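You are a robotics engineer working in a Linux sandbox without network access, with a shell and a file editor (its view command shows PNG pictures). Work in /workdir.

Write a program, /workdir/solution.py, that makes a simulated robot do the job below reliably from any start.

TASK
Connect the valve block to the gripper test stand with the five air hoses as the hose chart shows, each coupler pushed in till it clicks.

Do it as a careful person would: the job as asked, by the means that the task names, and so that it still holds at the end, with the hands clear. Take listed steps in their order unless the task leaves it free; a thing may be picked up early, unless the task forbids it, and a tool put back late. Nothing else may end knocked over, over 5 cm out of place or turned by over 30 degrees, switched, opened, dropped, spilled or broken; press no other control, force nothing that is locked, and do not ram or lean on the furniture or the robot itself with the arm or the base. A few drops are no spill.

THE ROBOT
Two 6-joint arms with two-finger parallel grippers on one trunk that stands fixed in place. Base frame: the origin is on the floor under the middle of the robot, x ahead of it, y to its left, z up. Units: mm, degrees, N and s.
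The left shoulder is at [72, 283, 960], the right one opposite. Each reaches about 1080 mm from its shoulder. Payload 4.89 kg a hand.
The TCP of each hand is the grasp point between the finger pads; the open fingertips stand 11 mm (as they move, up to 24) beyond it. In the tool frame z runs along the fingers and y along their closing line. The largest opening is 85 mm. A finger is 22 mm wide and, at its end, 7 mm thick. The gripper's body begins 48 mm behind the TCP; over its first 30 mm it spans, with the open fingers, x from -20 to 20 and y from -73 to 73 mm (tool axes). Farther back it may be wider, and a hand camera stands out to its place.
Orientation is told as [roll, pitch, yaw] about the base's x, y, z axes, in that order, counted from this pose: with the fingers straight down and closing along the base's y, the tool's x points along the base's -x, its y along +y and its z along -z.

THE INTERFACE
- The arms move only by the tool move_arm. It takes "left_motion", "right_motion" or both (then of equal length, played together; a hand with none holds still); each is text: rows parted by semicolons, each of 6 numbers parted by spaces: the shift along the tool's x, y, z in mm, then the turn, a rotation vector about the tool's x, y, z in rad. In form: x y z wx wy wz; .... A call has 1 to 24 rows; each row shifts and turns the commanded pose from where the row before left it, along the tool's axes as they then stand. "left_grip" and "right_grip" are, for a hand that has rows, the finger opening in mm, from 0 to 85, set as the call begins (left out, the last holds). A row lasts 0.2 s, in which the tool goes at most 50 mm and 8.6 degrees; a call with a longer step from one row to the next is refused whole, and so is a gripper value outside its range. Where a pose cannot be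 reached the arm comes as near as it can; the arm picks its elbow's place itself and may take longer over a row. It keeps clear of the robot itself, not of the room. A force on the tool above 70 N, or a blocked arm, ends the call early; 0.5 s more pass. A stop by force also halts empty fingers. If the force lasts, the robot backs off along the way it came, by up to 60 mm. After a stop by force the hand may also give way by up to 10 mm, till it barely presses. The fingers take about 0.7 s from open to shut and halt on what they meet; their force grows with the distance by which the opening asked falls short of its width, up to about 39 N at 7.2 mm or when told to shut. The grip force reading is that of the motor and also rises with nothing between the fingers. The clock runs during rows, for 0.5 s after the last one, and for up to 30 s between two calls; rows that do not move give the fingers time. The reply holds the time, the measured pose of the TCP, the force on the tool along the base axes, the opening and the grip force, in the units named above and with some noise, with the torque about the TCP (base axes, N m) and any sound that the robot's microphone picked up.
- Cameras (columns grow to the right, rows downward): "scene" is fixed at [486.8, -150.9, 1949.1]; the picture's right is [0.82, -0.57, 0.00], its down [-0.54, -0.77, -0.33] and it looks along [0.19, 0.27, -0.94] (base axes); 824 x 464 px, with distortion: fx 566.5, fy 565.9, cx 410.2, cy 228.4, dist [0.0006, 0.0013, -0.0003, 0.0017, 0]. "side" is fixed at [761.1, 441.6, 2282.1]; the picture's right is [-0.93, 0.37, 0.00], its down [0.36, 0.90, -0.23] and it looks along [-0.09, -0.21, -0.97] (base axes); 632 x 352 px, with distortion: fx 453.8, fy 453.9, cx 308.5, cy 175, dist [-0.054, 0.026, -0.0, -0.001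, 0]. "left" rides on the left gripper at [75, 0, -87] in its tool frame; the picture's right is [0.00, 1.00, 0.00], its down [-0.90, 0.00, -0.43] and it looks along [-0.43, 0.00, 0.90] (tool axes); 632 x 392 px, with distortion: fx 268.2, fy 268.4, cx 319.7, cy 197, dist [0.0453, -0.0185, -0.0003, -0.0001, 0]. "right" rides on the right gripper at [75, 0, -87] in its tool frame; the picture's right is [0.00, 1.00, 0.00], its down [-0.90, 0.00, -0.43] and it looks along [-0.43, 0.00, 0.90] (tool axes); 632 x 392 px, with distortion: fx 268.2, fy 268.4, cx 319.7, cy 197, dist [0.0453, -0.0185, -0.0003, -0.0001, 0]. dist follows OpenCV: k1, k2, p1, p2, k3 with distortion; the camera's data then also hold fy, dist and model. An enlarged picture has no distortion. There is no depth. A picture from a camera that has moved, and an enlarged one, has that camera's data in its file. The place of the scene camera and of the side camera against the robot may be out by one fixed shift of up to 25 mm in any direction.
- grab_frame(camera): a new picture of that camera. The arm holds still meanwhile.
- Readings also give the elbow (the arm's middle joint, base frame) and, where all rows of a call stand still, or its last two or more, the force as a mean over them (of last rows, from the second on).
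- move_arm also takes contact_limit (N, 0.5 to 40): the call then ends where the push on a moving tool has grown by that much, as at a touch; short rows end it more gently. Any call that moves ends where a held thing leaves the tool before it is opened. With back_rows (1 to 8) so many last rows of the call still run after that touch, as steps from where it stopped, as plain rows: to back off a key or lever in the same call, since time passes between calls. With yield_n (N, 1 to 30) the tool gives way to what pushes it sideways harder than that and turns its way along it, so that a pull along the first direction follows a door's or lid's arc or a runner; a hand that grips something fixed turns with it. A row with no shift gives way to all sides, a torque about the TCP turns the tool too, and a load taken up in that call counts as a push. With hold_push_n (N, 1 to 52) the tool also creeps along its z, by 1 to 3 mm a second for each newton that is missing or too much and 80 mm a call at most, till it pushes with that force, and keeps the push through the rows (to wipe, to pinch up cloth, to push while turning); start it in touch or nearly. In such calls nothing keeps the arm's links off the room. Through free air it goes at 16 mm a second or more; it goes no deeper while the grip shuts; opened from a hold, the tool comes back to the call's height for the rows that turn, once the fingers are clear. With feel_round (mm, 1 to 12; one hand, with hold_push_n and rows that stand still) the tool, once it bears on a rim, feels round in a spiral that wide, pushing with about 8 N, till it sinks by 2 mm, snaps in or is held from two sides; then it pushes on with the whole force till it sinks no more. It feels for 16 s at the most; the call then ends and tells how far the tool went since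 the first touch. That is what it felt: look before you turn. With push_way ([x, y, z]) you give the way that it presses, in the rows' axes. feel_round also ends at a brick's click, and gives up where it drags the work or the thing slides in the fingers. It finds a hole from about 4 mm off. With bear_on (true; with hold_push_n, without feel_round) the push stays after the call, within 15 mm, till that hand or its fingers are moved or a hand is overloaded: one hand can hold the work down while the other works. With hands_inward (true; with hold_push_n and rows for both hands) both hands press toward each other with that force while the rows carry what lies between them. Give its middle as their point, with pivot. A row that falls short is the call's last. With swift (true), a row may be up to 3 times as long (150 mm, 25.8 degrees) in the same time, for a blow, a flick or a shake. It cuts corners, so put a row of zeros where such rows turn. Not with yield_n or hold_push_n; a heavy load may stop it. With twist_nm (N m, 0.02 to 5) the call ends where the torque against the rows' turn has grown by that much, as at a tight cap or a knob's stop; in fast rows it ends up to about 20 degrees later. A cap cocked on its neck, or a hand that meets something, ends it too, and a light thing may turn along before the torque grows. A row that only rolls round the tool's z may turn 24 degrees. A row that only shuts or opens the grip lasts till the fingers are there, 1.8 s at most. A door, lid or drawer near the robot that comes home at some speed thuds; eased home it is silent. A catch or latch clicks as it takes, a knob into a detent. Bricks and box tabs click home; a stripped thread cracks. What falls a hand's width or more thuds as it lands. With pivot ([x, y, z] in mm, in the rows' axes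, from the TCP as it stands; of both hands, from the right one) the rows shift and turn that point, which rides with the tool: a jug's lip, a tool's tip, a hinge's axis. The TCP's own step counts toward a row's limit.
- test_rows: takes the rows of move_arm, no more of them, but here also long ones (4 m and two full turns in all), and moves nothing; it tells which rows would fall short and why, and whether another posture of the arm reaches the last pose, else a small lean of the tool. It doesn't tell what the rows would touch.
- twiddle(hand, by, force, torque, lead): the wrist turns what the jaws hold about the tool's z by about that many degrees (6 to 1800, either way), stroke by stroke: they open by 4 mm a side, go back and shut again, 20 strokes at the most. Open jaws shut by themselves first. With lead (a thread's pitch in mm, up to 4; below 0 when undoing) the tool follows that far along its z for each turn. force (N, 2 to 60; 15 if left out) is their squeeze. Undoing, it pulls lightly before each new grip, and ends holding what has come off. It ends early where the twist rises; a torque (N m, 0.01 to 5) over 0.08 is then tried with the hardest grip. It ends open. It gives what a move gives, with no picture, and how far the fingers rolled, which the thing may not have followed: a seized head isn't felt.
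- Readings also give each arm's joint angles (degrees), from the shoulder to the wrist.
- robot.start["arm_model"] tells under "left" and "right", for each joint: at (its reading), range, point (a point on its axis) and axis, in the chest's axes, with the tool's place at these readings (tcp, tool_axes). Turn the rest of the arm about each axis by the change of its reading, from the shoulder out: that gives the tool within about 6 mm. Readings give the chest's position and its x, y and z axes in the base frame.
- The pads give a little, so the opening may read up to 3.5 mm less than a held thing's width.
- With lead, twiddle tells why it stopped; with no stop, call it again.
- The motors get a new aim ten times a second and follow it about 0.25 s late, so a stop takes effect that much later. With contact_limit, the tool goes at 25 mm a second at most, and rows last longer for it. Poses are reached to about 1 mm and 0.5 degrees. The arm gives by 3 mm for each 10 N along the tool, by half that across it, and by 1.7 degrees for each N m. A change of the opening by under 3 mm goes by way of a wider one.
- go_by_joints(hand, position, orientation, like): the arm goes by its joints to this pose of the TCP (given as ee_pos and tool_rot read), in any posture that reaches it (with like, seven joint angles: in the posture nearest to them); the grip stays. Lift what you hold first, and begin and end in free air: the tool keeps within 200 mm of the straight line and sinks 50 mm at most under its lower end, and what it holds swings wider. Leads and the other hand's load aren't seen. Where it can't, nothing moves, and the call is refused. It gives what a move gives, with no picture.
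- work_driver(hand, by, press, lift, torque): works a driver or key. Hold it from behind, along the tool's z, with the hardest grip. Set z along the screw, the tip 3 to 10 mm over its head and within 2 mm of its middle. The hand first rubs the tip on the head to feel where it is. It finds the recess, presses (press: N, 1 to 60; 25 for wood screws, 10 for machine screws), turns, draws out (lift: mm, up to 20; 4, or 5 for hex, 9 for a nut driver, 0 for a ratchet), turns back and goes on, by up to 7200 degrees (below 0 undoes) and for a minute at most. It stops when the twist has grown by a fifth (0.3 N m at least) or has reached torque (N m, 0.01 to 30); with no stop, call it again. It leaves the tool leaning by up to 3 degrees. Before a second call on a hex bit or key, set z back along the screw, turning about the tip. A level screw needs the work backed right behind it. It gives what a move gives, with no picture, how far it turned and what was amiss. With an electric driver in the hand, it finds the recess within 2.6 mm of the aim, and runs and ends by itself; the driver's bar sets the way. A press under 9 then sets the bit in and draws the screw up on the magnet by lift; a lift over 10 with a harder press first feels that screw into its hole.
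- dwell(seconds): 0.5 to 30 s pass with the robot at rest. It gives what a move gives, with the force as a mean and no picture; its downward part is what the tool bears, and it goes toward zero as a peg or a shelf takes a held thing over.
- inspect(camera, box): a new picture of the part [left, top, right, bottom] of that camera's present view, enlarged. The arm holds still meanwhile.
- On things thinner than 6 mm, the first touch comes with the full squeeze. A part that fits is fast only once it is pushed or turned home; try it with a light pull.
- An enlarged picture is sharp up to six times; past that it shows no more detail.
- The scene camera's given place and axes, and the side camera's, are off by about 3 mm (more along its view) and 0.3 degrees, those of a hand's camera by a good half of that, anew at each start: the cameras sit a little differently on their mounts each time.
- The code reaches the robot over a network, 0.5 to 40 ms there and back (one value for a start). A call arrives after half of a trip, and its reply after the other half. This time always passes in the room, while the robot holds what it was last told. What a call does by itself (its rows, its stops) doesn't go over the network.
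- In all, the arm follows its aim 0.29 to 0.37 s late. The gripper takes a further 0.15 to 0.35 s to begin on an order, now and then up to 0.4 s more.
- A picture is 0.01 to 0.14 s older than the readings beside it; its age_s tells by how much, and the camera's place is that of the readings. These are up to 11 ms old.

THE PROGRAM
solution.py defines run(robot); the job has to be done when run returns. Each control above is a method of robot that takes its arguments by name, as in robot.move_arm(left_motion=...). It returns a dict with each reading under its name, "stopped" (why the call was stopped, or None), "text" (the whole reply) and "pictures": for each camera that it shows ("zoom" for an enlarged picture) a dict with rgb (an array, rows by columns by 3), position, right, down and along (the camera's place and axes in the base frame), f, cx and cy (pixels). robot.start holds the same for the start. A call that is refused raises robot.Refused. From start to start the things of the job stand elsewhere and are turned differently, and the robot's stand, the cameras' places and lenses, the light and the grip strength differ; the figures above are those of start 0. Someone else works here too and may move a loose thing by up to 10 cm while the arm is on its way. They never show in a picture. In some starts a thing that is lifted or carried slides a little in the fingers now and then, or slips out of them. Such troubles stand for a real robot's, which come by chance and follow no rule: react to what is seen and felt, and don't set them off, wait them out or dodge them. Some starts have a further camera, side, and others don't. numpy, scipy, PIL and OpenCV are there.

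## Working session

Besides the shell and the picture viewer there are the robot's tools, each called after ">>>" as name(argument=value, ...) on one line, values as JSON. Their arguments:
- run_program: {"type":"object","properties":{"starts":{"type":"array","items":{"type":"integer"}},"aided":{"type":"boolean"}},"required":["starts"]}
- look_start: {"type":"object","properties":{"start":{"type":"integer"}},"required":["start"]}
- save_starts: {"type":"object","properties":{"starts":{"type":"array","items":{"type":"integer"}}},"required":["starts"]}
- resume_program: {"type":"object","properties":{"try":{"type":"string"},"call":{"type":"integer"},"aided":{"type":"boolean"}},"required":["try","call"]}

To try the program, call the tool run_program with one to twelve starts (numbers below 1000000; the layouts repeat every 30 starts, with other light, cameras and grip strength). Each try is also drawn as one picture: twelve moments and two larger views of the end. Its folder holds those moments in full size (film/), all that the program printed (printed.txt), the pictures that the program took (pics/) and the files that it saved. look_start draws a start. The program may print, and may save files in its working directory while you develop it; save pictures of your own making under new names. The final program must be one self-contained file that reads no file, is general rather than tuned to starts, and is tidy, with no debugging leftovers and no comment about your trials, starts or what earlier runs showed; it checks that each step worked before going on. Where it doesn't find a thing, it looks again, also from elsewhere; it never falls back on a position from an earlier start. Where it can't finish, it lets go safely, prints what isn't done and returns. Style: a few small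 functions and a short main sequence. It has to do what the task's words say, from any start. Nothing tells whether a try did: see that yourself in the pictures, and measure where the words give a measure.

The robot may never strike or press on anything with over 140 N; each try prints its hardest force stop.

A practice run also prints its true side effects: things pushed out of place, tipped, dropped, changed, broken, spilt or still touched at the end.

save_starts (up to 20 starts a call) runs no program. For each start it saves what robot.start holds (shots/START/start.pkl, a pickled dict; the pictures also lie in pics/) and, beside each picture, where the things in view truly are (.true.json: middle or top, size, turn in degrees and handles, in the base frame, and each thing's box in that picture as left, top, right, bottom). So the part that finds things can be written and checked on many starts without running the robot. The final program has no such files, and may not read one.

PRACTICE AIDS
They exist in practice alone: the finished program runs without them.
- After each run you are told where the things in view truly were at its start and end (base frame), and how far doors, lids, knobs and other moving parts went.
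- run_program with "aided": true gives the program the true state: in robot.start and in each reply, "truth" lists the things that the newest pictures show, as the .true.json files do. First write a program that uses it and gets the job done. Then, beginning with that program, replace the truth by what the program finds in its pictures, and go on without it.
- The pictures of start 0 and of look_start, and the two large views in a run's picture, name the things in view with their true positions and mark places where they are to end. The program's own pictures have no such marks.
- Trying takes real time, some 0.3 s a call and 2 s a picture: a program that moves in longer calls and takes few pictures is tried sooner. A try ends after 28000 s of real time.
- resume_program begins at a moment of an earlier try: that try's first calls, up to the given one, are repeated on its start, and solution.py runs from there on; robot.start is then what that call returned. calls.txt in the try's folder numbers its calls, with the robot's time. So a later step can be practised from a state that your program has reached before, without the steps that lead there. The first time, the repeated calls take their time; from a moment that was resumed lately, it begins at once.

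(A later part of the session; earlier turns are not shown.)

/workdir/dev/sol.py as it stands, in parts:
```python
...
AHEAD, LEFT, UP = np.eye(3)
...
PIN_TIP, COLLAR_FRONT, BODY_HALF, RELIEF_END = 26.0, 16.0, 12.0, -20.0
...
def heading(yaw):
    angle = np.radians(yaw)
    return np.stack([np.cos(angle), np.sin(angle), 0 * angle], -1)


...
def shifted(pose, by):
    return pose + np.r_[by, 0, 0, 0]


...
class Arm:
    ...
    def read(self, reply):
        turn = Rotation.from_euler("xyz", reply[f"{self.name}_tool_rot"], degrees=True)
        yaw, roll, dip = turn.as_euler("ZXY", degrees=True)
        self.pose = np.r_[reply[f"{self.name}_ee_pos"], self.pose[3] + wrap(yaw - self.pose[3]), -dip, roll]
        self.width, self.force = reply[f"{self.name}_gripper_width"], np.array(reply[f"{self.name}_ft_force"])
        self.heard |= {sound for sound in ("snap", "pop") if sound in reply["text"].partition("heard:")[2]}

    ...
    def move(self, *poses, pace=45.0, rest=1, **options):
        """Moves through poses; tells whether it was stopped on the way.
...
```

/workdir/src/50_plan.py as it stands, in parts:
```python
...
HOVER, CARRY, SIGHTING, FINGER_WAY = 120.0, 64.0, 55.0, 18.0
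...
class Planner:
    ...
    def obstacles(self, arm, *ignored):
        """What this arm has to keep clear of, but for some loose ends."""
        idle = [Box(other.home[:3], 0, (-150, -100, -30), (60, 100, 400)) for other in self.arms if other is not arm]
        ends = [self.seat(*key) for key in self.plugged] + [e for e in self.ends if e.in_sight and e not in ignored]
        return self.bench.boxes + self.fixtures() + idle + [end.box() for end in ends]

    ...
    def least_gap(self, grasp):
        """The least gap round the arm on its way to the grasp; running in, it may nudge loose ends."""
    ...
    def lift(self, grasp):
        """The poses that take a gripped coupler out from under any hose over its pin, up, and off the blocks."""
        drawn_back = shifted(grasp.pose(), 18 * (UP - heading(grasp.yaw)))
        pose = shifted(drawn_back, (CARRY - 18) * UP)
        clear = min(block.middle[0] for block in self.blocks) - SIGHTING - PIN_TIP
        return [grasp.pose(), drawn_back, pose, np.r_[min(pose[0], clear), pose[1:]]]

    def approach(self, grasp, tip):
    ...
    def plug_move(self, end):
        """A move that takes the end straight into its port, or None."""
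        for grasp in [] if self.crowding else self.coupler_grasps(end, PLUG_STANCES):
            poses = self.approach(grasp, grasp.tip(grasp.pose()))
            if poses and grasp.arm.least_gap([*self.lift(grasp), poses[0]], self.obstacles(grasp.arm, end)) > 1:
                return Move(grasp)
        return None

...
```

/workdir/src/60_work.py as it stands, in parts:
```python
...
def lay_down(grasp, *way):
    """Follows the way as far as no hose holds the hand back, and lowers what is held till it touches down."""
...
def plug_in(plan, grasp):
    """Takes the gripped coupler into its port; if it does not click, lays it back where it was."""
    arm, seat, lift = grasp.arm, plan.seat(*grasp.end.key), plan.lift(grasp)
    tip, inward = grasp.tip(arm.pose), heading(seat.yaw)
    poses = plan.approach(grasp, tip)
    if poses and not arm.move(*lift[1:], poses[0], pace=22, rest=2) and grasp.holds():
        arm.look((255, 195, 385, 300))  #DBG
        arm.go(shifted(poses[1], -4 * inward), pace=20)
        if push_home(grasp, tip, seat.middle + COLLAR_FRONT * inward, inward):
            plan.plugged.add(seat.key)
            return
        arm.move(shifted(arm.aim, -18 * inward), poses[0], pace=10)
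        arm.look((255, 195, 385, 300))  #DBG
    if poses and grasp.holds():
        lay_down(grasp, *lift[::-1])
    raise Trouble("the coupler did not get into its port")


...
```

```bash
cd /workdir; cat src/20_rig.py src/30_table.py
```

```text
# ---------------------------------------------------------------- the two blocks

MOUNT_PLAY = np.array([10.0, 10.0, 13.0, 0.8, 0.8, 0.8])


@dataclass
class Block:
    """A row of five ports: the middle one's place, and the heading into the ports."""
    middle: np.ndarray
    yaw: float

    @property
    def left(self):
        return heading(self.yaw + 90)

    def port(self, index):
        """Ports count from 0 at the left."""
        return self.middle + np.multiply.outer((2 - np.asarray(index)) * PORT_PITCH, self.left)

    def boxes(self):
        """The body, what is mounted on top of it, and its feet."""
        return [Box(self.middle, self.yaw, (0, -104, -PORT_HEIGHT), (78, 104, 34)),
                Box(self.middle, self.yaw, (6, -95, 34), (75, 95, 72)),
                Box(self.middle, self.yaw, (18, -130, -PORT_HEIGHT), (52, 130, 8 - PORT_HEIGHT))]


def fit_block(block, sightings):
    """The block whose ports best match sightings: (view, port index, pixel)."""
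    def misses(q):
        trial = Block(q[:3], q[3])
        return np.concatenate([view.project(trial.port(i)) - pixel for view, i, pixel in sightings])

    fit = optimize.least_squares(misses, [*block.middle, block.yaw], loss="soft_l1", f_scale=0.5)
    return Block(fit.x[:3], fit.x[3])


def fit_mount(blocks, sightings):
    """A hand camera's mounting error and the blocks, fitted together to each block's sightings."""
    def unpack(q):
        return q[:6], [Block(part[:3], part[3]) for part in q[6:].reshape(-1, 4)]

    def misses(q):
        error, trial = unpack(q)
        return np.concatenate([error / MOUNT_PLAY] + [view.remounted(error).project(block.port(i)) - pixel
                                                      for block, seen in zip(trial, sightings)
                                                      for view, i, pixel in seen])

    start = np.r_[np.zeros(6), np.ravel([[*block.middle, block.yaw] for block in blocks])]
    return unpack(optimize.least_squares(misses, start, loss="soft_l1", f_scale=0.5).x)


def find_rows(view, size):
    """Level rows of five evenly spaced brass spots of about that size in pixels."""
    brass = np.maximum(brassiness(view.rgb), 0) / np.median(view.rgb)
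    blob = cv2.GaussianBlur(brass, (0, 0), size / 2) - cv2.GaussianBlur(brass, (0, 0), size)
    spots = peaks(blob, 2 * size - 1, 0.008)[:60, ::-1].astype(float)
    if len(spots) < 5:
        return
    rays = view.rays(spots)
    below = -rays[:, 2] > 0.1
    spots, level = spots[below], rays[below] / -rays[below, 2:]
    for a, b in itertools.permutations(level, 2):
        yaw, drop = bearing(a - b) - 90, 4 * PORT_PITCH / np.linalg.norm(a - b)
        if abs(yaw) < 25 and 80 < drop < 400:
            block = Block(view.position + drop * (a + b) / 2, yaw)
            gaps = np.linalg.norm(view.project(block.port(range(5)))[:, None] - spots, axis=2)
            if gaps.min(1).max() < size / 2:
                yield fit_block(block, [(view, i, spots[j]) for i, j in enumerate(gaps.argmin(1))])


def find_blocks(view):
    """The valve block and the stand: two rows of brass rings side by side, or None."""
    rows = [row for size in (6, 9, 13) for row in find_rows(view, size) if len(sight_rings(view, row)) > 3]
    pairs = [(a, b) for a, b in itertools.permutations(rows, 2)
             if abs(a.middle[2] - b.middle[2]) < 15 and 200 < a.middle[1] - b.middle[1] < 400]
    return min(pairs, key=lambda pair: abs(pair[0].middle[2] - pair[1].middle[2]), default=None)


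def sight_rings(view, block, step=0.25, reach=8.0):
    """Sightings of the block's free ports, each found by matching a ring on the face."""
    span = np.arange(-12, 12.01, step)
    ring = cv2.GaussianBlur((abs(np.hypot(*np.meshgrid(span, span)) - 5.9) < 2.8).astype(np.float32), (0, 0), 2)
    wide, sightings = np.arange(-12 - reach, 12.01 + reach, step), []
    for i in range(5):
        places = grid(block.port(i), UP, wide, block.left, wide)
        match = cv2.matchTemplate(brassiness(view.sample(places)), ring, cv2.TM_CCOEFF_NORMED)
        top = np.maximum(match - match.max() + 0.03, 0)
        up, left = np.array(ndimage.center_of_mass(top)) * step - reach
        place = block.port(i) + up * UP + left * block.left
        if match.max() > 0.6 and view.sees(grid(place, UP, span[::8], block.left, span[::8])).all():
            sightings.append((view, i, view.project(place)))
    return sightings


# ---------------------------------------------------------------- the table and what lies on it

LAMP_BOX, LAMP_HANDLE, WALL_GAP, HEADROOM = (200.0, 268.0), (60.0, 315.0), 90.0, 560.0
DISC = cv2.getStructuringElement(cv2.MORPH_ELLIPSE, (23, 23))


@dataclass
class Bench:
    """The table's height, the limits of its free top, and the fixed things round it."""
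    height: float
    front: float
    back: float
    right: float
    left: float
    boxes: list

    def margin(self, places):
        """How far places lie inside the limits."""
        x, y = places[..., 0], places[..., 1]
        return np.minimum(np.minimum(x - self.front, self.back - x), np.minimum(y - self.right, self.left - y))


def first_drop(profile, least=0.18):
    """The index at which a profile of log brightness first drops sharply, else its length."""
    drop = profile[:-8] - profile[8:]
    found = np.flatnonzero((drop > least) & (drop == ndimage.maximum_filter(drop, 7)))
    return found[0] + 4 if len(found) else len(profile)


def find_bench(view, valve, stand):
    """Follows the bright table top outward from the blocks, to its edges and to the lamp box."""
    foot = (valve.middle + stand.middle) / 2 - PORT_HEIGHT * UP
    places = grid(foot, -AHEAD, np.arange(450.0), LEFT, np.arange(-600.0, 601))
    plain = cv2.morphologyEx(view.sample(places)[..., 2], cv2.MORPH_CLOSE, np.ones((19, 19)))
    light = np.log(cv2.GaussianBlur(plain, (0, 0), 1.5) + 5)
    across = np.median(light[20:220], axis=0)
    left, right = first_drop(across[850:]) + 250, first_drop(across[350::-1]) + 250
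    depth = first_drop(np.median(light[200:, 450:750], axis=1)) + 200
    boxes = [Box(foot, 0, (-depth, -right - LAMP_BOX[0], 0), (150, -right, LAMP_BOX[1])),
             Box(foot, 0, (-depth, -right - LAMP_BOX[0], 0), (150, -right - LAMP_HANDLE[0], LAMP_HANDLE[1])),
             Box(foot, 0, (-1000, left + WALL_GAP, 0), (1000, 2000, 2000)),
             Box(foot, 0, (135, -2000, 0), (1000, 2000, 2000)),
             Box(foot, 0, (-70, -2000, HEADROOM), (1000, -115, 2000))]
    return Bench(foot[2], foot[0] - depth, foot[0] + 120, foot[1] - right, foot[1] + left, boxes)


def relative_shades(rgb, seen):
    """The colours as shares of those of the bare table round about; white where nothing is seen."""
    dimmest = cv2.GaussianBlur(rgb.min(2), (0, 0), 1) * seen
    bare = seen & (dimmest > 0.85 * cv2.morphologyEx(dimmest, cv2.MORPH_CLOSE, DISC))
    weight = bare.astype(np.float32)
    table = cv2.GaussianBlur(rgb * weight[..., None], (0, 0), 6) + 1e-4 * np.median(rgb[seen], axis=0)
    shades = rgb * (cv2.GaussianBlur(weight, (0, 0), 6) + 1e-4)[..., None] / table
    return np.where(seen[..., None], np.minimum(shades, 1.15), 1).astype(np.float32)


def name_colours(shades):
    """For each shade the index of the hose colour that it is most like."""
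    def tint(rgb):
        return rgb - rgb.mean(-1, keepdims=True)

    match = tint(shades) @ unit(tint(np.array(list(SHADES.values()))[:-1])).T
    return np.where(match.max(-1) > 0.02 + 0.11 * shades.mean(-1), match.argmax(-1), COLOURS.index("black"))


class Map:
    """What lies at a height over the table, between the corners low and high, from above at a pixel a mm."""

    def __init__(self, views, bench, low, high, height=AXIS_HEIGHT):
        self.origin = np.array([low[0], low[1], bench.height + height])
        self.places = grid(self.origin, AHEAD, np.arange(high[0] - low[0]), LEFT, np.arange(high[1] - low[1]))
        self.shades = np.ones(self.places.shape, np.float32)
        self.seen = np.zeros(self.places.shape[:2], bool)
        for view in views:
            seen = view.sees(self.places) & (bench.margin(self.places) > 6)
            if seen.any():
                fresh = seen & ~self.seen
                self.shades[fresh] = relative_shades(view.sample(self.places), seen)[fresh]
                self.seen |= seen
        smooth = cv2.GaussianBlur(self.shades, (0, 0), 0.7)
        names = name_colours(smooth)
        palest = np.where(names == COLOURS.index("black"), 0.72, 0.82)
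        cover = np.clip((palest - smooth.min(2)) / 0.25, 0, 1).astype(np.float32)
        self.layers = {colour: cover * (names == i) for i, colour in enumerate(COLOURS)}

    def at(self, image, places):
        """The image's values at a two-dimensional array of places."""
        index = (places - self.origin).astype(np.float32)
        return cv2.remap(image, index[..., 1], index[..., 0], cv2.INTER_LINEAR, borderMode=cv2.BORDER_REPLICATE)

    def patch(self, image, place, yaw, along, across):
        """The image round place, its rows running along the heading yaw."""
        return self.at(image, grid(place, heading(yaw), along, heading(yaw + 90), across))

    def fit_coupler(self, colour, place, yaws, reach, front=32):
        """The likeness, middle and heading of the coupler that, up to front, best matches within reach of place."""
        along, across = np.arange(-32.0 - reach, front + 1 + reach), np.arange(-11.0 - reach, 12 + reach)
        model, fits = coupler_picture(colour)[:33 + front], []
        for yaw in yaws:
            match = cv2.matchTemplate(self.patch(self.shades, place, yaw, along, across), model, cv2.TM_CCOEFF_NORMED)
            ahead, aside = np.array(np.unravel_index(match.argmax(), match.shape)) - reach
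            fits.append((match.max(), place + ahead * heading(yaw) + aside * heading(yaw + 90), yaw))
        return max(fits, key=lambda fit: fit[0])

    def couplers(self, colour):
        """Middle and heading of the couplers of a colour, the surest first."""
        bulk, fits = cv2.GaussianBlur(self.layers[colour], (0, 0), 4), []
        for row, column in peaks(bulk, 15, 0.55)[:8]:
            _, place, yaw = self.fit_coupler(colour, self.places[row, column], range(-180, 180, 10), 9)
            fits.append(self.fit_coupler(colour, place, yaw + np.arange(-8, 9), 2))
        found, solid = [], self.layers[colour] * (1 - self.shades.min(2))
        for likeness, place, yaw in sorted(fits, key=lambda fit: -fit[0]):
            body = self.patch(solid, place, yaw, np.arange(-9.0, 10), np.arange(-4.0, 5))
            if likeness > 0.6 and body.mean() > 0.45 and all(np.linalg.norm(place - p) > 12 for p, _ in found):
                found.append((place, wrap(yaw)))
        return found

    def fit_hose(self, colour, place, yaw, reach=10):
        """How well a straight piece of hose fits near place, and its middle and heading."""
        fits, dark = [], self.layers[colour] * (1 - self.shades.min(2))
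        for turn in range(-24, 25, 3):
            strip = self.patch(dark, place, yaw + turn, np.arange(-14.0, 15), np.arange(-reach - 1.0, reach + 2))
            profile = np.convolve(strip.mean(0), np.ones(3) / 3, "valid")
            fits.append((profile.max(), place + (profile.argmax() - reach) * heading(yaw + turn + 90), yaw + turn))
        return max(fits, key=lambda fit: fit[0])

    def finger_room(self, colour, place, yaw, on_hose, ahead):
        """How far to both sides nothing else lies, so far ahead of a hose or a coupler's middle at place.

        A coupler that is crossed by a hose has no room.
        """
        along, across = np.mgrid[-20:23 + int(ahead), -30:31]
        layers = {name: self.patch(layer, place, yaw, along[:, 0], across[0]) for name, layer in self.layers.items()}
        others = sum(layer * ((name != colour) | (np.abs(across) > 11)) for name, layer in layers.items()) > 0.7
        if not on_hose and others[(np.abs(along) < 10) & (np.abs(across) < 5)].sum() > 12:
            return 0.0
        own_shape = np.abs(across) <= (3 if on_hose else np.where(np.abs(along) <= COLLAR_FRONT + 2, 8, 6))
        gaps = (np.abs(across) + 1.5 * np.maximum(np.abs(along - ahead) - PAD_HALF - 3, 0))[others & ~own_shape]
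        return np.sort(gaps)[7] if len(gaps) > 7 else 30.0

    def room(self, ignored=None):
        """For each pixel the distance to the nearest thing, but for those of an ignored colour."""
        things = sum(layer for colour, layer in self.layers.items() if colour != ignored) > 0.7
        things = cv2.morphologyEx(things.astype(np.uint8), cv2.MORPH_OPEN, np.ones((2, 2)))
        return ndimage.distance_transform_edt(self.seen & (things == 0)).astype(np.float32)

    def trace(self, colour, place, yaw, step=5.0):
        """Places along the hose that leaves place at the heading yaw, as far as it can be followed."""
        layer, points, lost = cv2.GaussianBlur(self.layers[colour], (0, 0), 1.2), [place], 0
        turns = np.arange(-30.0, 31, 3)
        while lost < 6 and len(points) * step < HOSE_LENGTH:
            rays = points[-1] + np.multiply.outer(np.arange(2.0, 16, 2), heading(yaw + turns))
            support = self.at(layer, rays).mean(0) - 1e-3 * np.abs(turns)
            lost = lost + 1 if support.max() < 0.1 else 0
            yaw += 0 if lost else turns[support.argmax()]
            points.append(points[-1] + step * heading(yaw))
        return np.array(points[:len(points) - lost])


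def coupler_picture(colour):
    """How a coupler looks from above, its pin toward the last row."""
    picture = np.ones((65, 23, 3), np.float32)
    along, across = np.mgrid[-32:33, -11:12]
    for start, stop, half, shade in [(-32, RELIEF_END, HOSE_RADIUS, SHADES[colour]), (RELIEF_END, 0, 3.5, 0.2),
                                     (0, PIN_TIP - 1, 2.5, 0.55), (0, COLLAR_FRONT, 5, (0.7, 0.6, 0.38)),
                                     (-BODY_HALF, BODY_HALF, 6.5, SHADES[colour])]:
        picture[(along >= start) & (along <= stop) & (np.abs(across) <= half)] = shade
    return cv2.GaussianBlur(picture, (0, 0), 1.2)
```

```bash
cd /workdir; cat dev/log.py; cat dev/st_cross.py; cat dev/replay.py; cat dev/rechoose.py; cat dev/all_sim.sh; cat dev/mkresume.py; ls runs
```

```text
# ---- development logging (not part of the final program)
import pickle, os
np.set_printoptions(precision=1, suppress=True, linewidth=200)
LOG = open('log.txt', 'a')
def log(*a):
    print(*a, file=LOG, flush=True)
class Spy:
    def __init__(s, robot): s.r, s.start, s.Refused, s.n, s.k, s.last = robot, robot.start, robot.Refused, 0, 0, robot.start
    def __getattr__(s, name):
        def call(**kw):
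            r = getattr(s.r, name)(**kw); s.k += 1
            if 'left_ee_pos' in r: s.last = r
            if 'truth' in r: s.truth = r['truth']
            if name in ('grab_frame', 'inspect'):
                s.n += 1; p = list(r['pictures'].values())[0]; side = kw['camera']
                d = {k: v for k, v in p.items() if k != 'rgb'}
                d.update(side=side, ee=s.last[side + '_ee_pos'], rot=s.last[side + '_tool_rot'], width=s.last[side + '_gripper_width'], truth=r.get('truth'), box=kw.get('box'),
                         png=cv2.imencode('.png', p['rgb'][..., ::-1])[1].tobytes())
                pickle.dump(d, open(f'p{s.n:03d}.pk', 'wb')); log(f'  [{s.k}] picture {s.n} {side} {kw.get("box")}')
            elif name == 'move_arm':
                side = 'left' if 'left_motion' in kw else 'right'
                extra = [l[:110] for l in r['text'].split('\n') if not l.startswith(('left_', 'right_', 'chest', 't:', 'left joints', 'right joints'))]
                log(f'  [{s.k}] t={r["t"]:.0f} {side[0]} rows={kw[side + "_motion"].count(";") + 1}', {k: v for k, v in kw.items() if 'motion' not in k} or '', r[side + '_ee_pos'], r[side + '_tool_rot'],
                    'f', r.get(side + '_mean force', r[side + '_ft_force']), 'w', r[side + '_gripper_width'], r[side + '_gripper_force'], *extra)
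            return r
        return call
import sys,glob,os,subprocess; sys.path.insert(0,'dev')
from replay import *
seqs={}
for n in ('022','023','024'):
    for l in subprocess.run(['python','dev/sm.py',n],capture_output=True,text=True).stdout.split('\n'):
        if l: seqs.setdefault(int(l.split()[0][9:])%30,[]).append((l.split()[0],l.split('|')[0][13:]))
for lay in sorted(seqs):
    run=seqs[lay][0][0]
    k,plan,line,rest=next(states(run)); plan.load(); out=[]
    for e in plan.ends:
        s=""
        if len(e.hose)<3: continue
        for c in COLOURS:
            if c==e.colour or not plan.ends_of(c): continue
            h=np.concatenate([x.hose for x in plan.ends_of(c)]); pts=np.array([p for a,b in zip(e.hose,e.hose[1:]) for p in np.linspace(a,b,5,endpoint=False)])[:260]
            near=gap_to(h,pts)<4; lab,n=ndimage.label(near); top=plan.table.at(plan.table.layers[c],pts[None])[0]
            for i in range(1,n+1): s+=f' {"under" if top[lab==i].max()>.5 else "over"}-{c}@{np.flatnonzero(lab==i)[0]}'
        if s: out.append(f'{e.colour}{e.block}:{s}')
    print(lay,'; '.join(out))
    for r,q in seqs[lay]: print('      ',q[:110])
# rebuilds the planner's state at each survey of a run
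import sys,re,glob; sys.path.insert(0,'dev')
from t_seat import *
sol.log=lambda *a:None
def states(run):
    """yields (index, plan, move line, following lines); plan.table is rebuilt lazily by plan.load()"""
    plan=setup(run); L=open(f'runs/{run}/log.txt').read().split('\n'); pics=[]; k=0; key=None
    for i,l in enumerate(L):
        m=re.match(r'  \[\d+\] picture (\d+) \w+ \[(0|302), 0,',l)
        if m: pics.append(int(m[1]))
        if l.startswith('MOVE'): key=eval(re.search(r"\(.*?\)",l)[0])
        if 'heard' in l and 'snap' in l.partition('heard')[2] and l.startswith('  ['): plan.plugged.add(key)
        if l.startswith('   seated'):
            m=re.search(r"(\(.*?\)) (-?[\d.]+)",l)
            if float(m[2])<.55: plan.plugged.discard(eval(m[1]))
        if l.startswith('ENDS'):
            def load(pics=pics):
                views=[]
                for a,b in zip(pics[::2],pics[1::2]): views=[look(plan,run,a),look(plan,run,b)]+views
                b=plan.bench; plan.table=map_table(plan,views,(b.front,b.right),(b.back,b.left)); plan.views=views
                plan.ends=[e for c in COLOURS for e in loose_ends(plan,c,views[0])]
            plan.load=load; plan.pics=pics; j=next((j for j in range(i+1,len(L)) if L[j].startswith('ENDS')),len(L))
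            yield k,plan,L[i+1],L[i+2:j]; k+=1; pics=[]
def nums(s): return [float(x) for x in re.findall(r'-?\d+\.?\d*',s)]
def draw(plan,marks=(),scale=1.0):
    """top view: far side up, left is left"""
    t=plan.table; im=np.clip(t.shades*215,0,255).astype(np.uint8); im[~t.seen]=(120,120,130)
    im=cv2.resize(np.ascontiguousarray(im[::-1,::-1]),None,fx=scale,fy=scale); H,W=t.seen.shape
    px=lambda p:(int((W-1-(p[1]-t.origin[1]))*scale),int((H-1-(p[0]-t.origin[0]))*scale))
    for a,b,c in marks:
        if b is None: cv2.circle(im,px(a),int(14*scale),c,1,cv2.LINE_AA)
        else: cv2.arrowedLine(im,px(a),px(b),c,1,cv2.LINE_AA,tipLength=8/max(8,np.linalg.norm((np.array(a)-b)[:2])))
    return im
def logged(plan,line):
    if not line.startswith('MOVE'): return []
    key=eval(re.search(r"\(.*?\)",line)[0]); arr=[np.array(nums(a)) for a in re.findall(r'\[(.*?)\]',line)]
    e=next((e for e in plan.ends if e.key==key),None)
    return ([(e.middle,None,(255,0,255))] if e else [])+[(arr[0],arr[1] if len(arr)>1 else plan.seat(*key).middle,(255,0,255))]
if __name__=='__main__':
    # replay.py cols width run:k,k | run:h (first pull of each series)
    ims,names=[],[]
    for spec in sys.argv[3:]:
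        run,ks=spec.split(':'); prev=None
        for k,plan,line,rest in states(run):
            pull=line.startswith('MOVE') and 'behind 2.0' not in line; key=line.startswith('MOVE') and re.search(r"\(.*?\)",line)[0]
            if (ks=='h' and pull and prev!=key) or str(k) in ks.split(','):
                plan.load(); ims.append(draw(plan,logged(plan,line))); names.append(f'{run[-2:]}:{k}')
            prev=pull and key
            if k>70: break
    pk.sheet(ims,int(sys.argv[1]),int(sys.argv[2]),names); print(names)
# rechoose.py cols width run:k,k  -- the present planner's choice (cyan) against the logged one (magenta)
import sys; sys.path.insert(0,'dev')
from replay import *
ims,names=[],[]
for spec in sys.argv[3:]:
    run,ks=spec.split(':'); ks=[int(k) for k in ks.split(',')]
    for k,plan,line,rest in states(run):
        if k in ks:
            plan.load(); t=time.time(); m=plan.choose(0)
            if not m: m=plan.choose(1)
            marks=logged(plan,line); txt='none'
            if m:
                g,r=m.grasp,m.release; c=(0,170,190); to=r.place if r else plan.seat(*g.end.key).middle
                marks+=[(g.end.middle,None,c),(g.place,to,c)]+([(to,to+30*heading(r.yaw),(0,0,0))] if r else [])
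                txt=f"{g.end.key} {g.arm.name} {'P' if not r else 'h' if g.on_hose else 'r' if g.raised else 's'} p{g.pitch} sk{g.skew} h{m.height:.0f} {'CROWD'*plan.crowding}"
            ims.append(draw(plan,marks)); names.append(f'{run[-2:]}:{k} {txt}'); print(names[-1],plan.order,round(time.time()-t,1))
        if k>=max(ks): break
pk.sheet(ims,int(sys.argv[1]),int(sys.argv[2]),names)
cd /workdir; (python dev/t_sim.py $(seq 0 2 29) > /tmp/a.txt 2>&1 & python dev/t_sim.py $(seq 1 2 29) > /tmp/b.txt 2>&1; wait); sort -n /tmp/a.txt /tmp/b.txt | cut -c1-330
# mkresume.py run k -- prints a function resumed(robot) that rebuilds the plan as at survey k, and the call number
import sys; sys.path.insert(0,'dev')
from replay import *
run,K=sys.argv[1],int(sys.argv[2])
for k,plan,line,rest in states(run):
    if k==K: break
L=open(f'runs/{run}/log.txt').read(); call=int(re.search(rf'\[(\d+)\] picture {plan.pics[0]} ',L)[1])-1
print(f'# resume {run} at call {call}',file=sys.stderr)
b=plan.bench; f=lambda a:f'np.array({np.array(a,float).round(4).tolist()})'
print(f'''
def set_up(robot):
    robot.start = dict(robot.start); robot.start['text'] = ''
    robot.start.setdefault('arm_model', {{n: {{'point': [p]}} for n, p in { {a.name:(a.base-[0,0,960]).tolist() for a in plan.arms} }.items()}})
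    robot.start.setdefault('chest position', [0, 0, 960])
    arms = Arm(robot, 'left'), Arm(robot, 'right')
    arms[0].mount, arms[1].mount = {f(plan.arms[0].mount)}, {f(plan.arms[1].mount)}
    blocks = [{", ".join(f"Block({f(x.middle)}, {x.yaw})" for x in plan.blocks)}]
    bench = Bench({b.height}, {b.front}, {b.back}, {b.right}, {b.left}, [{", ".join(f"Box({f(x.origin)}, 0, {f(x.low)}, {f(x.high)})" for x in b.boxes)}])
    plan = Planner(arms, blocks, bench, {plan.ports}); plan.plugged = set({list(plan.plugged)})
    log('SETUP', blocks, arms[0].mount, arms[1].mount, plan.ports, bench.height, bench.front, bench.left, bench.right)
    log('PLUGGED', list(plan.plugged))
    return plan
''')
003_start0
004_start0
005_start0
006_start1
007_start0
008_start1
009_start0
009_start1
009_start10
009_start11
009_start2
009_start3
009_start4
009_start5
009_start6
009_start7
009_start8
009_start9
010_start12
010_start13
010_start14
010_start15
010_start16
010_start17
010_start18
010_start19
010_start20
010_start21
010_start22
010_start23
011_start19
012_start13
012_start15
012_start16
012_start17
012_start19
012_start20
013_start17
014_start17
015_start0
015_start1
015_start17
015_start2
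016_start17
017_start24
017_start25
017_start26
017_start27
017_start28
017_start29
017_start30
017_start31
017_start32
017_start33
017_start34
017_start35
018_start24
018_start25
018_start26
018_start27
018_start28
018_start30
018_start31
018_start33
018_start34
018_start35
019_start36
019_start38
019_start40
019_start44
019_start45
019_start46
019_start50
019_start52
019_start54
019_start55
019_start57
019_start60
020_start68
020_start69
020_start70
020_start74
020_start75
020_start76
020_start80
020_start82
020_start85
020_start86
020_start89
020_start90
021_start120
021_start128
021_start129
021_start130
021_start134
021_start135
021_start140
021_start142
021_start144
021_start145
021_start146
021_start149
022_start150
022_start158
022_start159
022_start160
022_start164
022_start165
022_start170
022_start172
022_start174
022_start175
022_start176
022_start179
023_start151
023_start152
023_start153
023_start154
023_start155
023_start156
023_start157
023_start161
023_start162
023_start163
023_start166
023_start167
024_start168
024_start169
024_start171
024_start173
024_start177
024_start178
024_start191
024_start193
024_start196
024_start197
024_start200
024_start204
025_start171
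026_start171
027_start171
028_start171
```

```bash
cd /workdir; python - <<'E'
import re
p='src/50_plan.py'; s=open(p).read()
s=s.replace('''        drawn_back = shifted(grasp.pose(), 18 * (UP - heading(grasp.yaw)))
        pose = shifted(drawn_back, (CARRY - 18) * UP)
        clear = min(block.middle[0] for block in self.blocks) - SIGHTING - PIN_TIP
        return [grasp.pose(), drawn_back, pose, np.r_[min(pose[0], clear), pose[1:]]]
''','''        drawn_back = shifted(grasp.pose(), 18 * UP - (18 + grasp.run_in) * heading(grasp.yaw))
        pose = shifted(drawn_back, (CARRY - 18) * UP)
        clear = min(block.middle[0] for block in self.blocks) - SIGHTING - PIN_TIP
        return [drawn_back, pose, np.r_[min(pose[0], clear), pose[1:]]]
''')
s=s.replace("grasp.arm.least_gap([*self.lift(grasp), poses[0]], self.obstacles(grasp.arm, end)) > 1","grasp.arm.least_gap([*self.lift(grasp), poses[0]], self.obstacles(grasp.arm, end)) > 1")
open(p,'w').write(s)
p='src/60_work.py'; s=open(p).read()
s=s.replace("arm.move(*lift[1:], poses[0], pace=22, rest=2)","arm.move(*lift, poses[0], pace=22, rest=2)")
s=s.replace("lay_down(grasp, *lift[::-1])","lay_down(grasp, *lift[::-1], grasp.pose())")
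open(p,'w').write(s)
E
grep -n "lift" src/*.py; ./mk.sh; python dev/replay.py 3 1500 024_start171:0,1,2,3,4,5; for r in 025 026 027 028; do echo == $r; grep -v "^  \[" runs/${r}_start171/log.txt | cut -c1-200 | grep -E "MOVE|TROUBLE|ran in|DONE"; done
```

```text
src/50_plan.py:239:    def lift(self, grasp):
src/50_plan.py:257:        up = [shifted(move.grasp.pose(), move.height * UP)] if move.grasp.on_hose else self.lift(move.grasp)
src/50_plan.py:270:            if poses and grasp.arm.least_gap([*self.lift(grasp), poses[0]], self.obstacles(grasp.arm, end)) > 1:
src/60_work.py:250:    arm, seat, lift = grasp.arm, plan.seat(*grasp.end.key), plan.lift(grasp)
src/60_work.py:253:    if poses and not arm.move(*lift, poses[0], pace=22, rest=2) and grasp.holds():
src/60_work.py:262:        lay_down(grasp, *lift[::-1], grasp.pose())
['71:0', '71:1', '71:2', '71:3', '71:4', '71:5']
== 025
== 026
MOVE 0 ('black', 1) left [681.5 -52.4 866.2] -49 behind -24 0 0 0 raised 0 to (array([728.8,   4.4, 866.2]), -40, 64.0) black red blue yellow green 
   ran in [-8.3  9.7  1.2  0.1 -0.1 -0.1]
MOVE 1 ('black', 1) left [718.5  12.9 866.2] -34 behind 2.0 0 9 0 raised 0 to (array([ 720.4, -107.4,  866.2]), -69, 64.0) black red blue yellow green 
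MOVE 2 ('blue', 0) left [743.2 -46.9 866.2] -7 behind 2.0 10 0 0 raised 0 to (array([525.5,  98.8, 866.2]), 71, 64.0) black red blue yellow green 
MOVE 3 ('black', 1) left [681.2 -56.1 866.2] -45 behind 2.0 6 0 0 raised 0 to None black red blue yellow green 
MOVE 4 ('red', 0) left [667.1 226.8 866.2] -3 behind 2.0 6 0 0 raised 0 to None red blue yellow green 
MOVE 5 ('red', 1) left [675.7 151.6 866.2] -37 behind 2.0 6 0 0 raised 0 to None red blue yellow green 
MOVE 6 ('blue', 0) left [580.4  47.  866.2] -112 behind 2.0 0 0 0 raised 3.6 to (array([525.7, 203.8, 866.2]), 77, 64.0) blue yellow green 
TROUBLE it does not lie as expected
DONE 4
== 027
MOVE 0 ('blue', 0) left [520.7 203.6 866.2] -43 behind 190.0 0 0 0 raised 0 to (array([508.6, 272.5, 866.2]), -68, 50) black red blue yellow green 
TROUBLE it does not lie as expected
MOVE 1 ('blue', 0) left [502.4 213.3 866.2] -20 behind 210.0 0 0 0 raised 0 to (array([490.2, 282.2, 866.2]), -60, 50) black red blue yellow green 
MOVE 2 ('black', 1) left [568.2  39.9 866.2] -74 behind -24 0 0 0 raised 0 to (array([729.3,  19.9, 866.2]), -36, 64.0) black red blue yellow green 
   ran in [-3.6 13.8  1.7  0.  -0.1 -0.2]
MOVE 3 ('black', 1) left [568.   32.2 866.2] -78 behind -24 0 0 0 raised 0 to (array([725.8, -88.1, 866.2]), -62, 64.0) black red blue yellow green 
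   ran in [-2.6 13.3  1.4  0.2 -0.  -0.2]
MOVE 4 ('blue', 0) left [568.1  22.1 866.2] -35 behind 2.0 0 0 0 raised 0 to (array([586.8, 203.8, 866.2]), 109, 64.0) black red blue yellow green 
TROUBLE it does not lie as expected
MOVE 5 ('blue', 0) left [514.9  43.1 866.2] -12 behind 60.0 0 0 0 raised 0 to (array([479.9, -17.5, 866.2]), 23, 8) black red blue yellow green 
MOVE 6 ('blue', 1) left [637.  -20.3 866.2] 10 behind 2.0 0 0 0 raised 3.6 to (array([614.7, -77.9, 866.2]), -45, 64.0) black red blue yellow green 
DONE 1
== 028
MOVE 0 ('blue', 0) left [520.8 203.2 866.2] -44 behind 190.0 0 0 0 raised 0 to (array([508.7, 272.1, 866.2]), -69, 50) black red blue yellow green 
TROUBLE it does not lie as expected
MOVE 1 ('blue', 0) left [502.5 213.2 866.2] -20 behind 210.0 0 0 0 raised 0 to (array([490.3, 282.1, 866.2]), -60, 50) black red blue yellow green 
MOVE 2 ('black', 1) left [569.5  41.6 866.2] -74 behind -24 0 0 0 raised 0 to (array([729.6,  35.5, 866.2]), -32, 64.0) black red blue yellow green 
   ran in [-3.6 11.9  2.3 -0.   0.2 -0.1]
MOVE 3 ('black', 1) left [570.   32.5 866.2] -76 behind -24 0 0 0 raised 0 to (array([726.4, -72.8, 866.2]), -59, 64.0) black red blue yellow green 
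   ran in [-3.  13.4  1.2 -0.   0.1 -0.2]
MOVE 4 ('blue', 1) left [492.3 288.2 866.2] 10 behind 250.0 0 0 0 raised 0 to (array([480.1, 357.1, 866.2]), -30, 8) black red blue yellow green 
MOVE 5 ('black', 1) left [548.4  74.8 866.2] -84 behind -24 0 0 0 raised 0 to (array([653.7,  94.2, 866.2]), -41, 64.0) black red blue yellow green 
   ran in [-0.6 14.3  1.5 -0.1 -0.1  0. ]
MOVE 6 ('blue', 1) left [494.7 188.  866.2] -24 behind 150.0 0 0 0 raised 0 to (array([478.2, 281.6, 866.2]), -46, 50) black red blue yellow green 
DONE 1
```

View /workdir/v/x.png

```text
read_image /workdir/v/x.png failed: ret.returncode=1, ret.stderr=b'convert: the picture is 4500x1588 pixels; each side may be at most 4096\n'
```

```bash
cd /workdir; python dev/replay.py 3 640 024_start171:0,1,2,3,4,5
```

```text
['71:0', '71:1', '71:2', '71:3', '71:4', '71:5']
```

View /workdir/v/x.png

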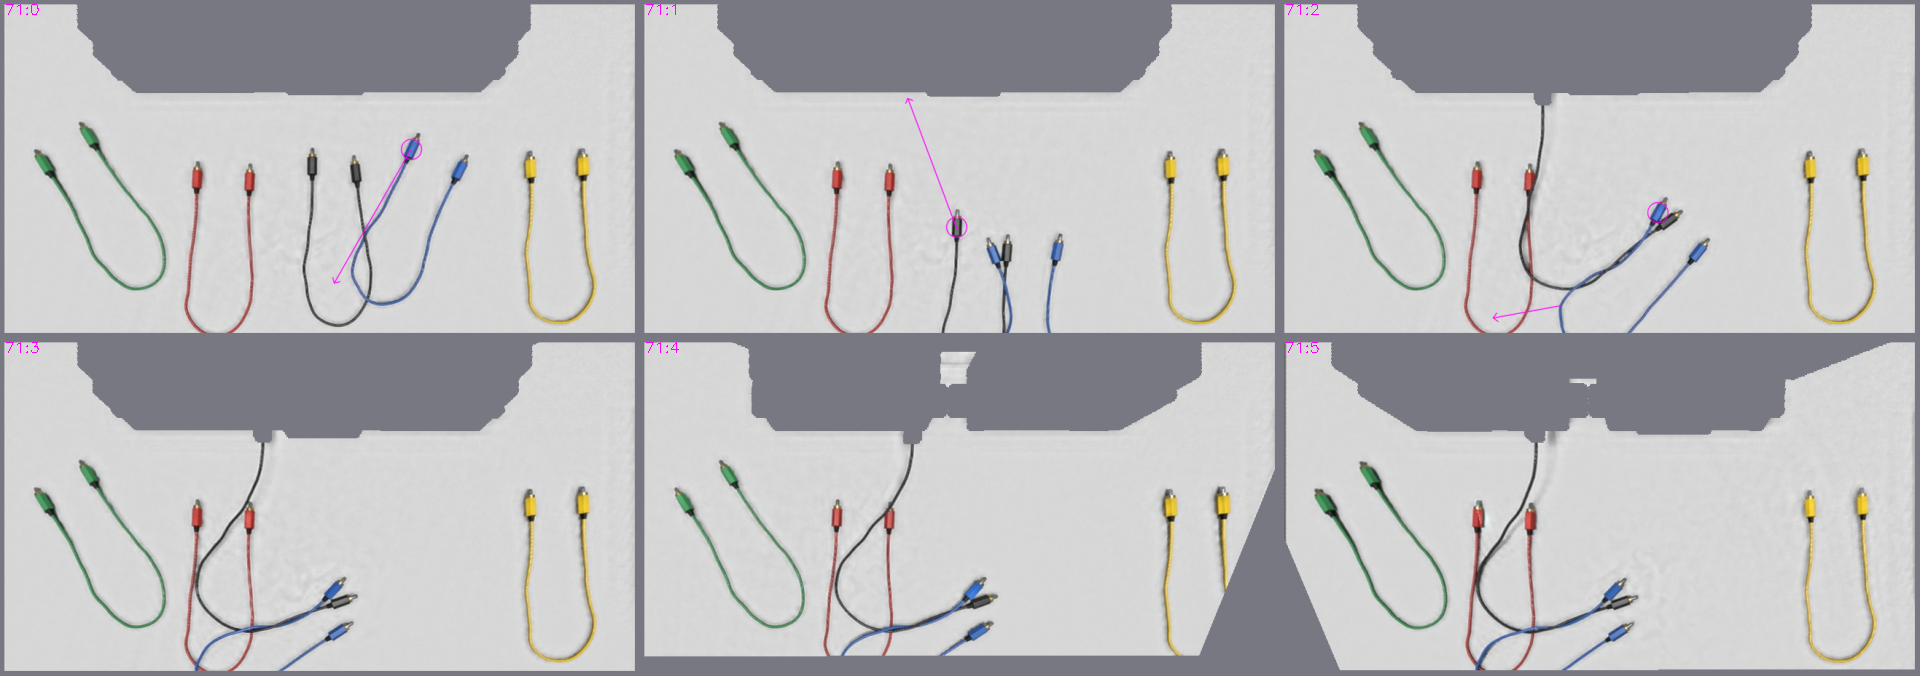

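```bash
cd /workdir; python dev/rechoose.py 3 640 024_start171:0 022_start164:0 022_start176:0 024_start169:0 022_start159:0 024_start197:0; python dev/st_cross.py | cut -c1-220
```

```text
71:0 ('blue', 0) left s p0 sk0 h64  ('black', 'red', 'blue', 'yellow', 'green') 0.5
64:0 ('red', 1) left s p0 sk0 h64  ('black', 'red', 'blue', 'yellow', 'green') 0.4
76:0 ('red', 1) left s p0 sk0 h64  ('black', 'blue', 'red', 'yellow', 'green') 0.5
69:0 ('blue', 0) left s p0 sk0 h64  ('black', 'red', 'blue', 'yellow', 'green') 0.5
59:0 ('blue', 1) left s p0 sk0 h64  ('black', 'red', 'blue', 'yellow', 'green') 0.4
97:0 ('blue', 0) left s p0 sk0 h64  ('black', 'red', 'blue', 'yellow', 'green') 0.5
0 red0: under-black@235; red1: under-black@114 under-black@194; black0: over-red@91 under-red@169; black1: under-red@251
        B0s1s' K0P1P R1s1r0P1P B1P0P Y0h0s'1h1Po0P G1h!1h1s0P1Pf 
1 
        B0s K0P1P R0P1P B0r0P1P Y0s'1h1P0r0P G1s0P1P 
2 
        B0s K0P1P R0P1P B0Po1P Y0s1P0P G1s0P1P 
3 
        B0s K0P1P R0P1P B0s1P0P Y0s1P0P G1s0P1P 
4 
        B0s'!0r' K0P1P R0P1P B1P'o0P Y0s1P0P G1s0P1P 
5 
        R1s B0s K0P1P R0P1P B1P0P Y0s1P0P G1s0P1P 
6 red0: over-black@157; black0: under-red@73
        K1P0P B0s0r R0P1P B0Po1P Y0s1h1h1P0P G1s0P1P 
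7 red1: over-black@126; black1: under-red@151
        R0s B0s K0P1P R0P1P Y0s1P0P B1h'1P0P G1s0P1P 
8 red0: over-green@6 over-green@97; red1: over-green@42 over-green@129; yellow1: under-blue@162; green0: under-red@97 under-red@189; green1: under-red@53 under-red@132 under-red@243; blue1: over-yellow@47
        B0r K0P1P R0P1P Y0s B1s Y1P'0P B0P1h1P G1h1s0P1P 
9 blue1: over-black@41; black0: over-blue@109 under-blue@228; black1: under-blue@191
        B1s0s K0P B1r K1P R0P1P B1r1h Y0s'1h B1Po0P Y0h'1P0P G1s0P1P 
10 red0: over-black@234; red1: over-black@91 over-black@195; yellow1: over-blue@142; blue1: under-yellow@94; black0: under-red@111 under-red@231; black1: under-red@196
        B0s K0P1P R0P1P Y0s1P0P B1P0P G1h1s0P1P 
11 yellow0: over-blue@34; blue0: under-yellow@194; blue1: under-yellow@233
        B0s Y0r B1s K1s0P1P R0h0s B0h'0h0r!1sc R1h Y0s1P0P R1s B0s1r!1h1P0P R0h0P1r1P G1s0P1P 
        B0s1s!1r!1h K0P1P R0P1P B1P0P Y0h'0r1P0P G1s0P1P 
12 red0: over-black@242; red1: over-black@58 over-black@179; black0: under-red@80 under-red@243; black1: under-red@181
        B0s K0P1P G1s R0P1P B1P0P Y0s1h1P0P G0P1P 
13 
        B1s K0P1P B0s R0P1P Y0s'1Po0P B1r!1h'1P0Po G1s0P1P 
        B1s K0P1P B0s R0P1P B1P!1r0rc0Po1P Y0s'1P0P G1s0P1P 
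14 red0: over-black@188; red1: under-black@82 over-black@241; black0: over-red@44 under-red@168; black1: under-red@259
        R1s B1s K0P1r1P B0s R0s B1P0Po R0P1Po Y0s1Po0P G1h1s0P1P 
15 red0: under-green@87; green0: over-red@164
        K0P1P Y0h'0h'0s1s1P'0P R1s0r(slip)!0P!0h0P1P B0s1P0P G1s0P1Po 
16 
        R1s B0s K0P1P R0P1h1r1h1P B0r0P1P Y0s1h1P0P G1s0P1P 
        R1s1h B0s K0P1P R0P1r!1h1P G1s B0r0r!0h0P1P G1r0P1P Y0s1h1P0r0P 
17 blue0: over-black@15 over-black@123; black0: under-blue@176; black1: under-blue@89 under-blue@246
        B0s K0P1P!1r!1h'1P R0r0P1P B1P0P Y0s1P0P G1s0P1P 
        B0s K1s0P1P R0r0P1P B0r1P0P Y0s1P0P G1s0P1P 
18 
        B0s1s K0P1P R0P1P B0r0Po1P Y0s1h1P0P G1s0P1P 
19 blue0: over-black@59 under-black@158; black0: under-blue@220; black1: under-blue@101 under-blue@209
        B0s K0P1P R0P1P B0P1P Y0s1P0P G1s0Pf1P 
20 red0: over-green@56 under-green@146 under-black@254; red1: under-black@172; green0: over-red@209; green1: under-red@119 over-red@221; black0: under-red@89
        B1s K1P0r0P B0s0r R0P1P B1P0Po Y0s1h1P0P G1h1r0P1P 
        B1s K1P0P B0s0r R0P1P B0P1r1r1P Y0s1h1P0P__ G1h!_1h*!1h*!1h*!1h*1r0P1P 
21 blue0: under-black@110 over-black@207; blue1: over-black@222; black1: under-blue@61 under-blue@151
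        B0s K0P B0h___ K1h'*!1h*!1h*!1h*_1r!__1h*!1h*______ R0P1r1Po______ B0h'__ K1r!_1h*!1h*!1h*___1h*!1h*!__1s*!1r
22 red0: over-green@76 under-green@154; green0: over-red@202; green1: under-red@141 over-red@227
        B1s'!1r'(slip)!1h K1r'0P1P B0s0r(slip)! R0P1P B0h0P1r1P Y0s1h1P0P G1s0P1P 
23 red0: over-green@139 over-green@160 under-green@170; red1: under-green@254; green1: under-red@104 over-red@129
        K0P1r1P R0s1s B0P1s1P Y0s'1s1P'0P R0P1P G1r!1h'1s0P1P 
24 yellow0: over-blue@46 over-blue@83
        B0s K0P1P R0P1Pf B1P0P Y0s1h1r1P'0P G1h1s0Pf1P 
        B0s K0P1P R0P1P B0s1P0P Y0s1h1r1P'0P G1h1s0P1P 
25 red1: over-black@82 over-black@150; black0: under-red@137 under-red@211; black1: under-red@217
        B0s K0P1P R0P1Po B0P1rc1r(slip)!1h1P Y0h0s1h1P0r0P G1s0P1Po 
26 red0: under-black@169; red1: under-blue@111 under-blue@162 over-black@258; blue0: over-red@106 over-red@154 over-red@156 over-black@185; blue1: over-black@243; black0: over-red@103; black1: under-blue@94
        R1s K1r0P R1s!1r K1P B1s R0s B0P1r1P R1r Y0s' R1r Y1s1P'0P G1s R0P1r1r1r1Poo G0P1P 
27 yellow0: over-blue@118; blue0: under-yellow@220; blue1: under-yellow@208
        B1s'(thud) K0P1P R0P1P B0P Y0h B1P Y0h1P0r0P G1s0P1P 
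28 yellow0: over-black@152 over-black@209; yellow1: under-black@225; blue1: under-black@107; black0: over-yellow@257 under-blue@246; black1: under-yellow@118 under-yellow@171 over-blue@183
        B0s K0P1P B1sc R0P1P B1r!1h' Y0s1P0P B1P0P G1s0P1P 
29 
        K1r0P1P R0s B1h1r R0P1P B0P1r!_1h1r!1r1r!1h1P Y0s1P0P G1s0P1P 
```

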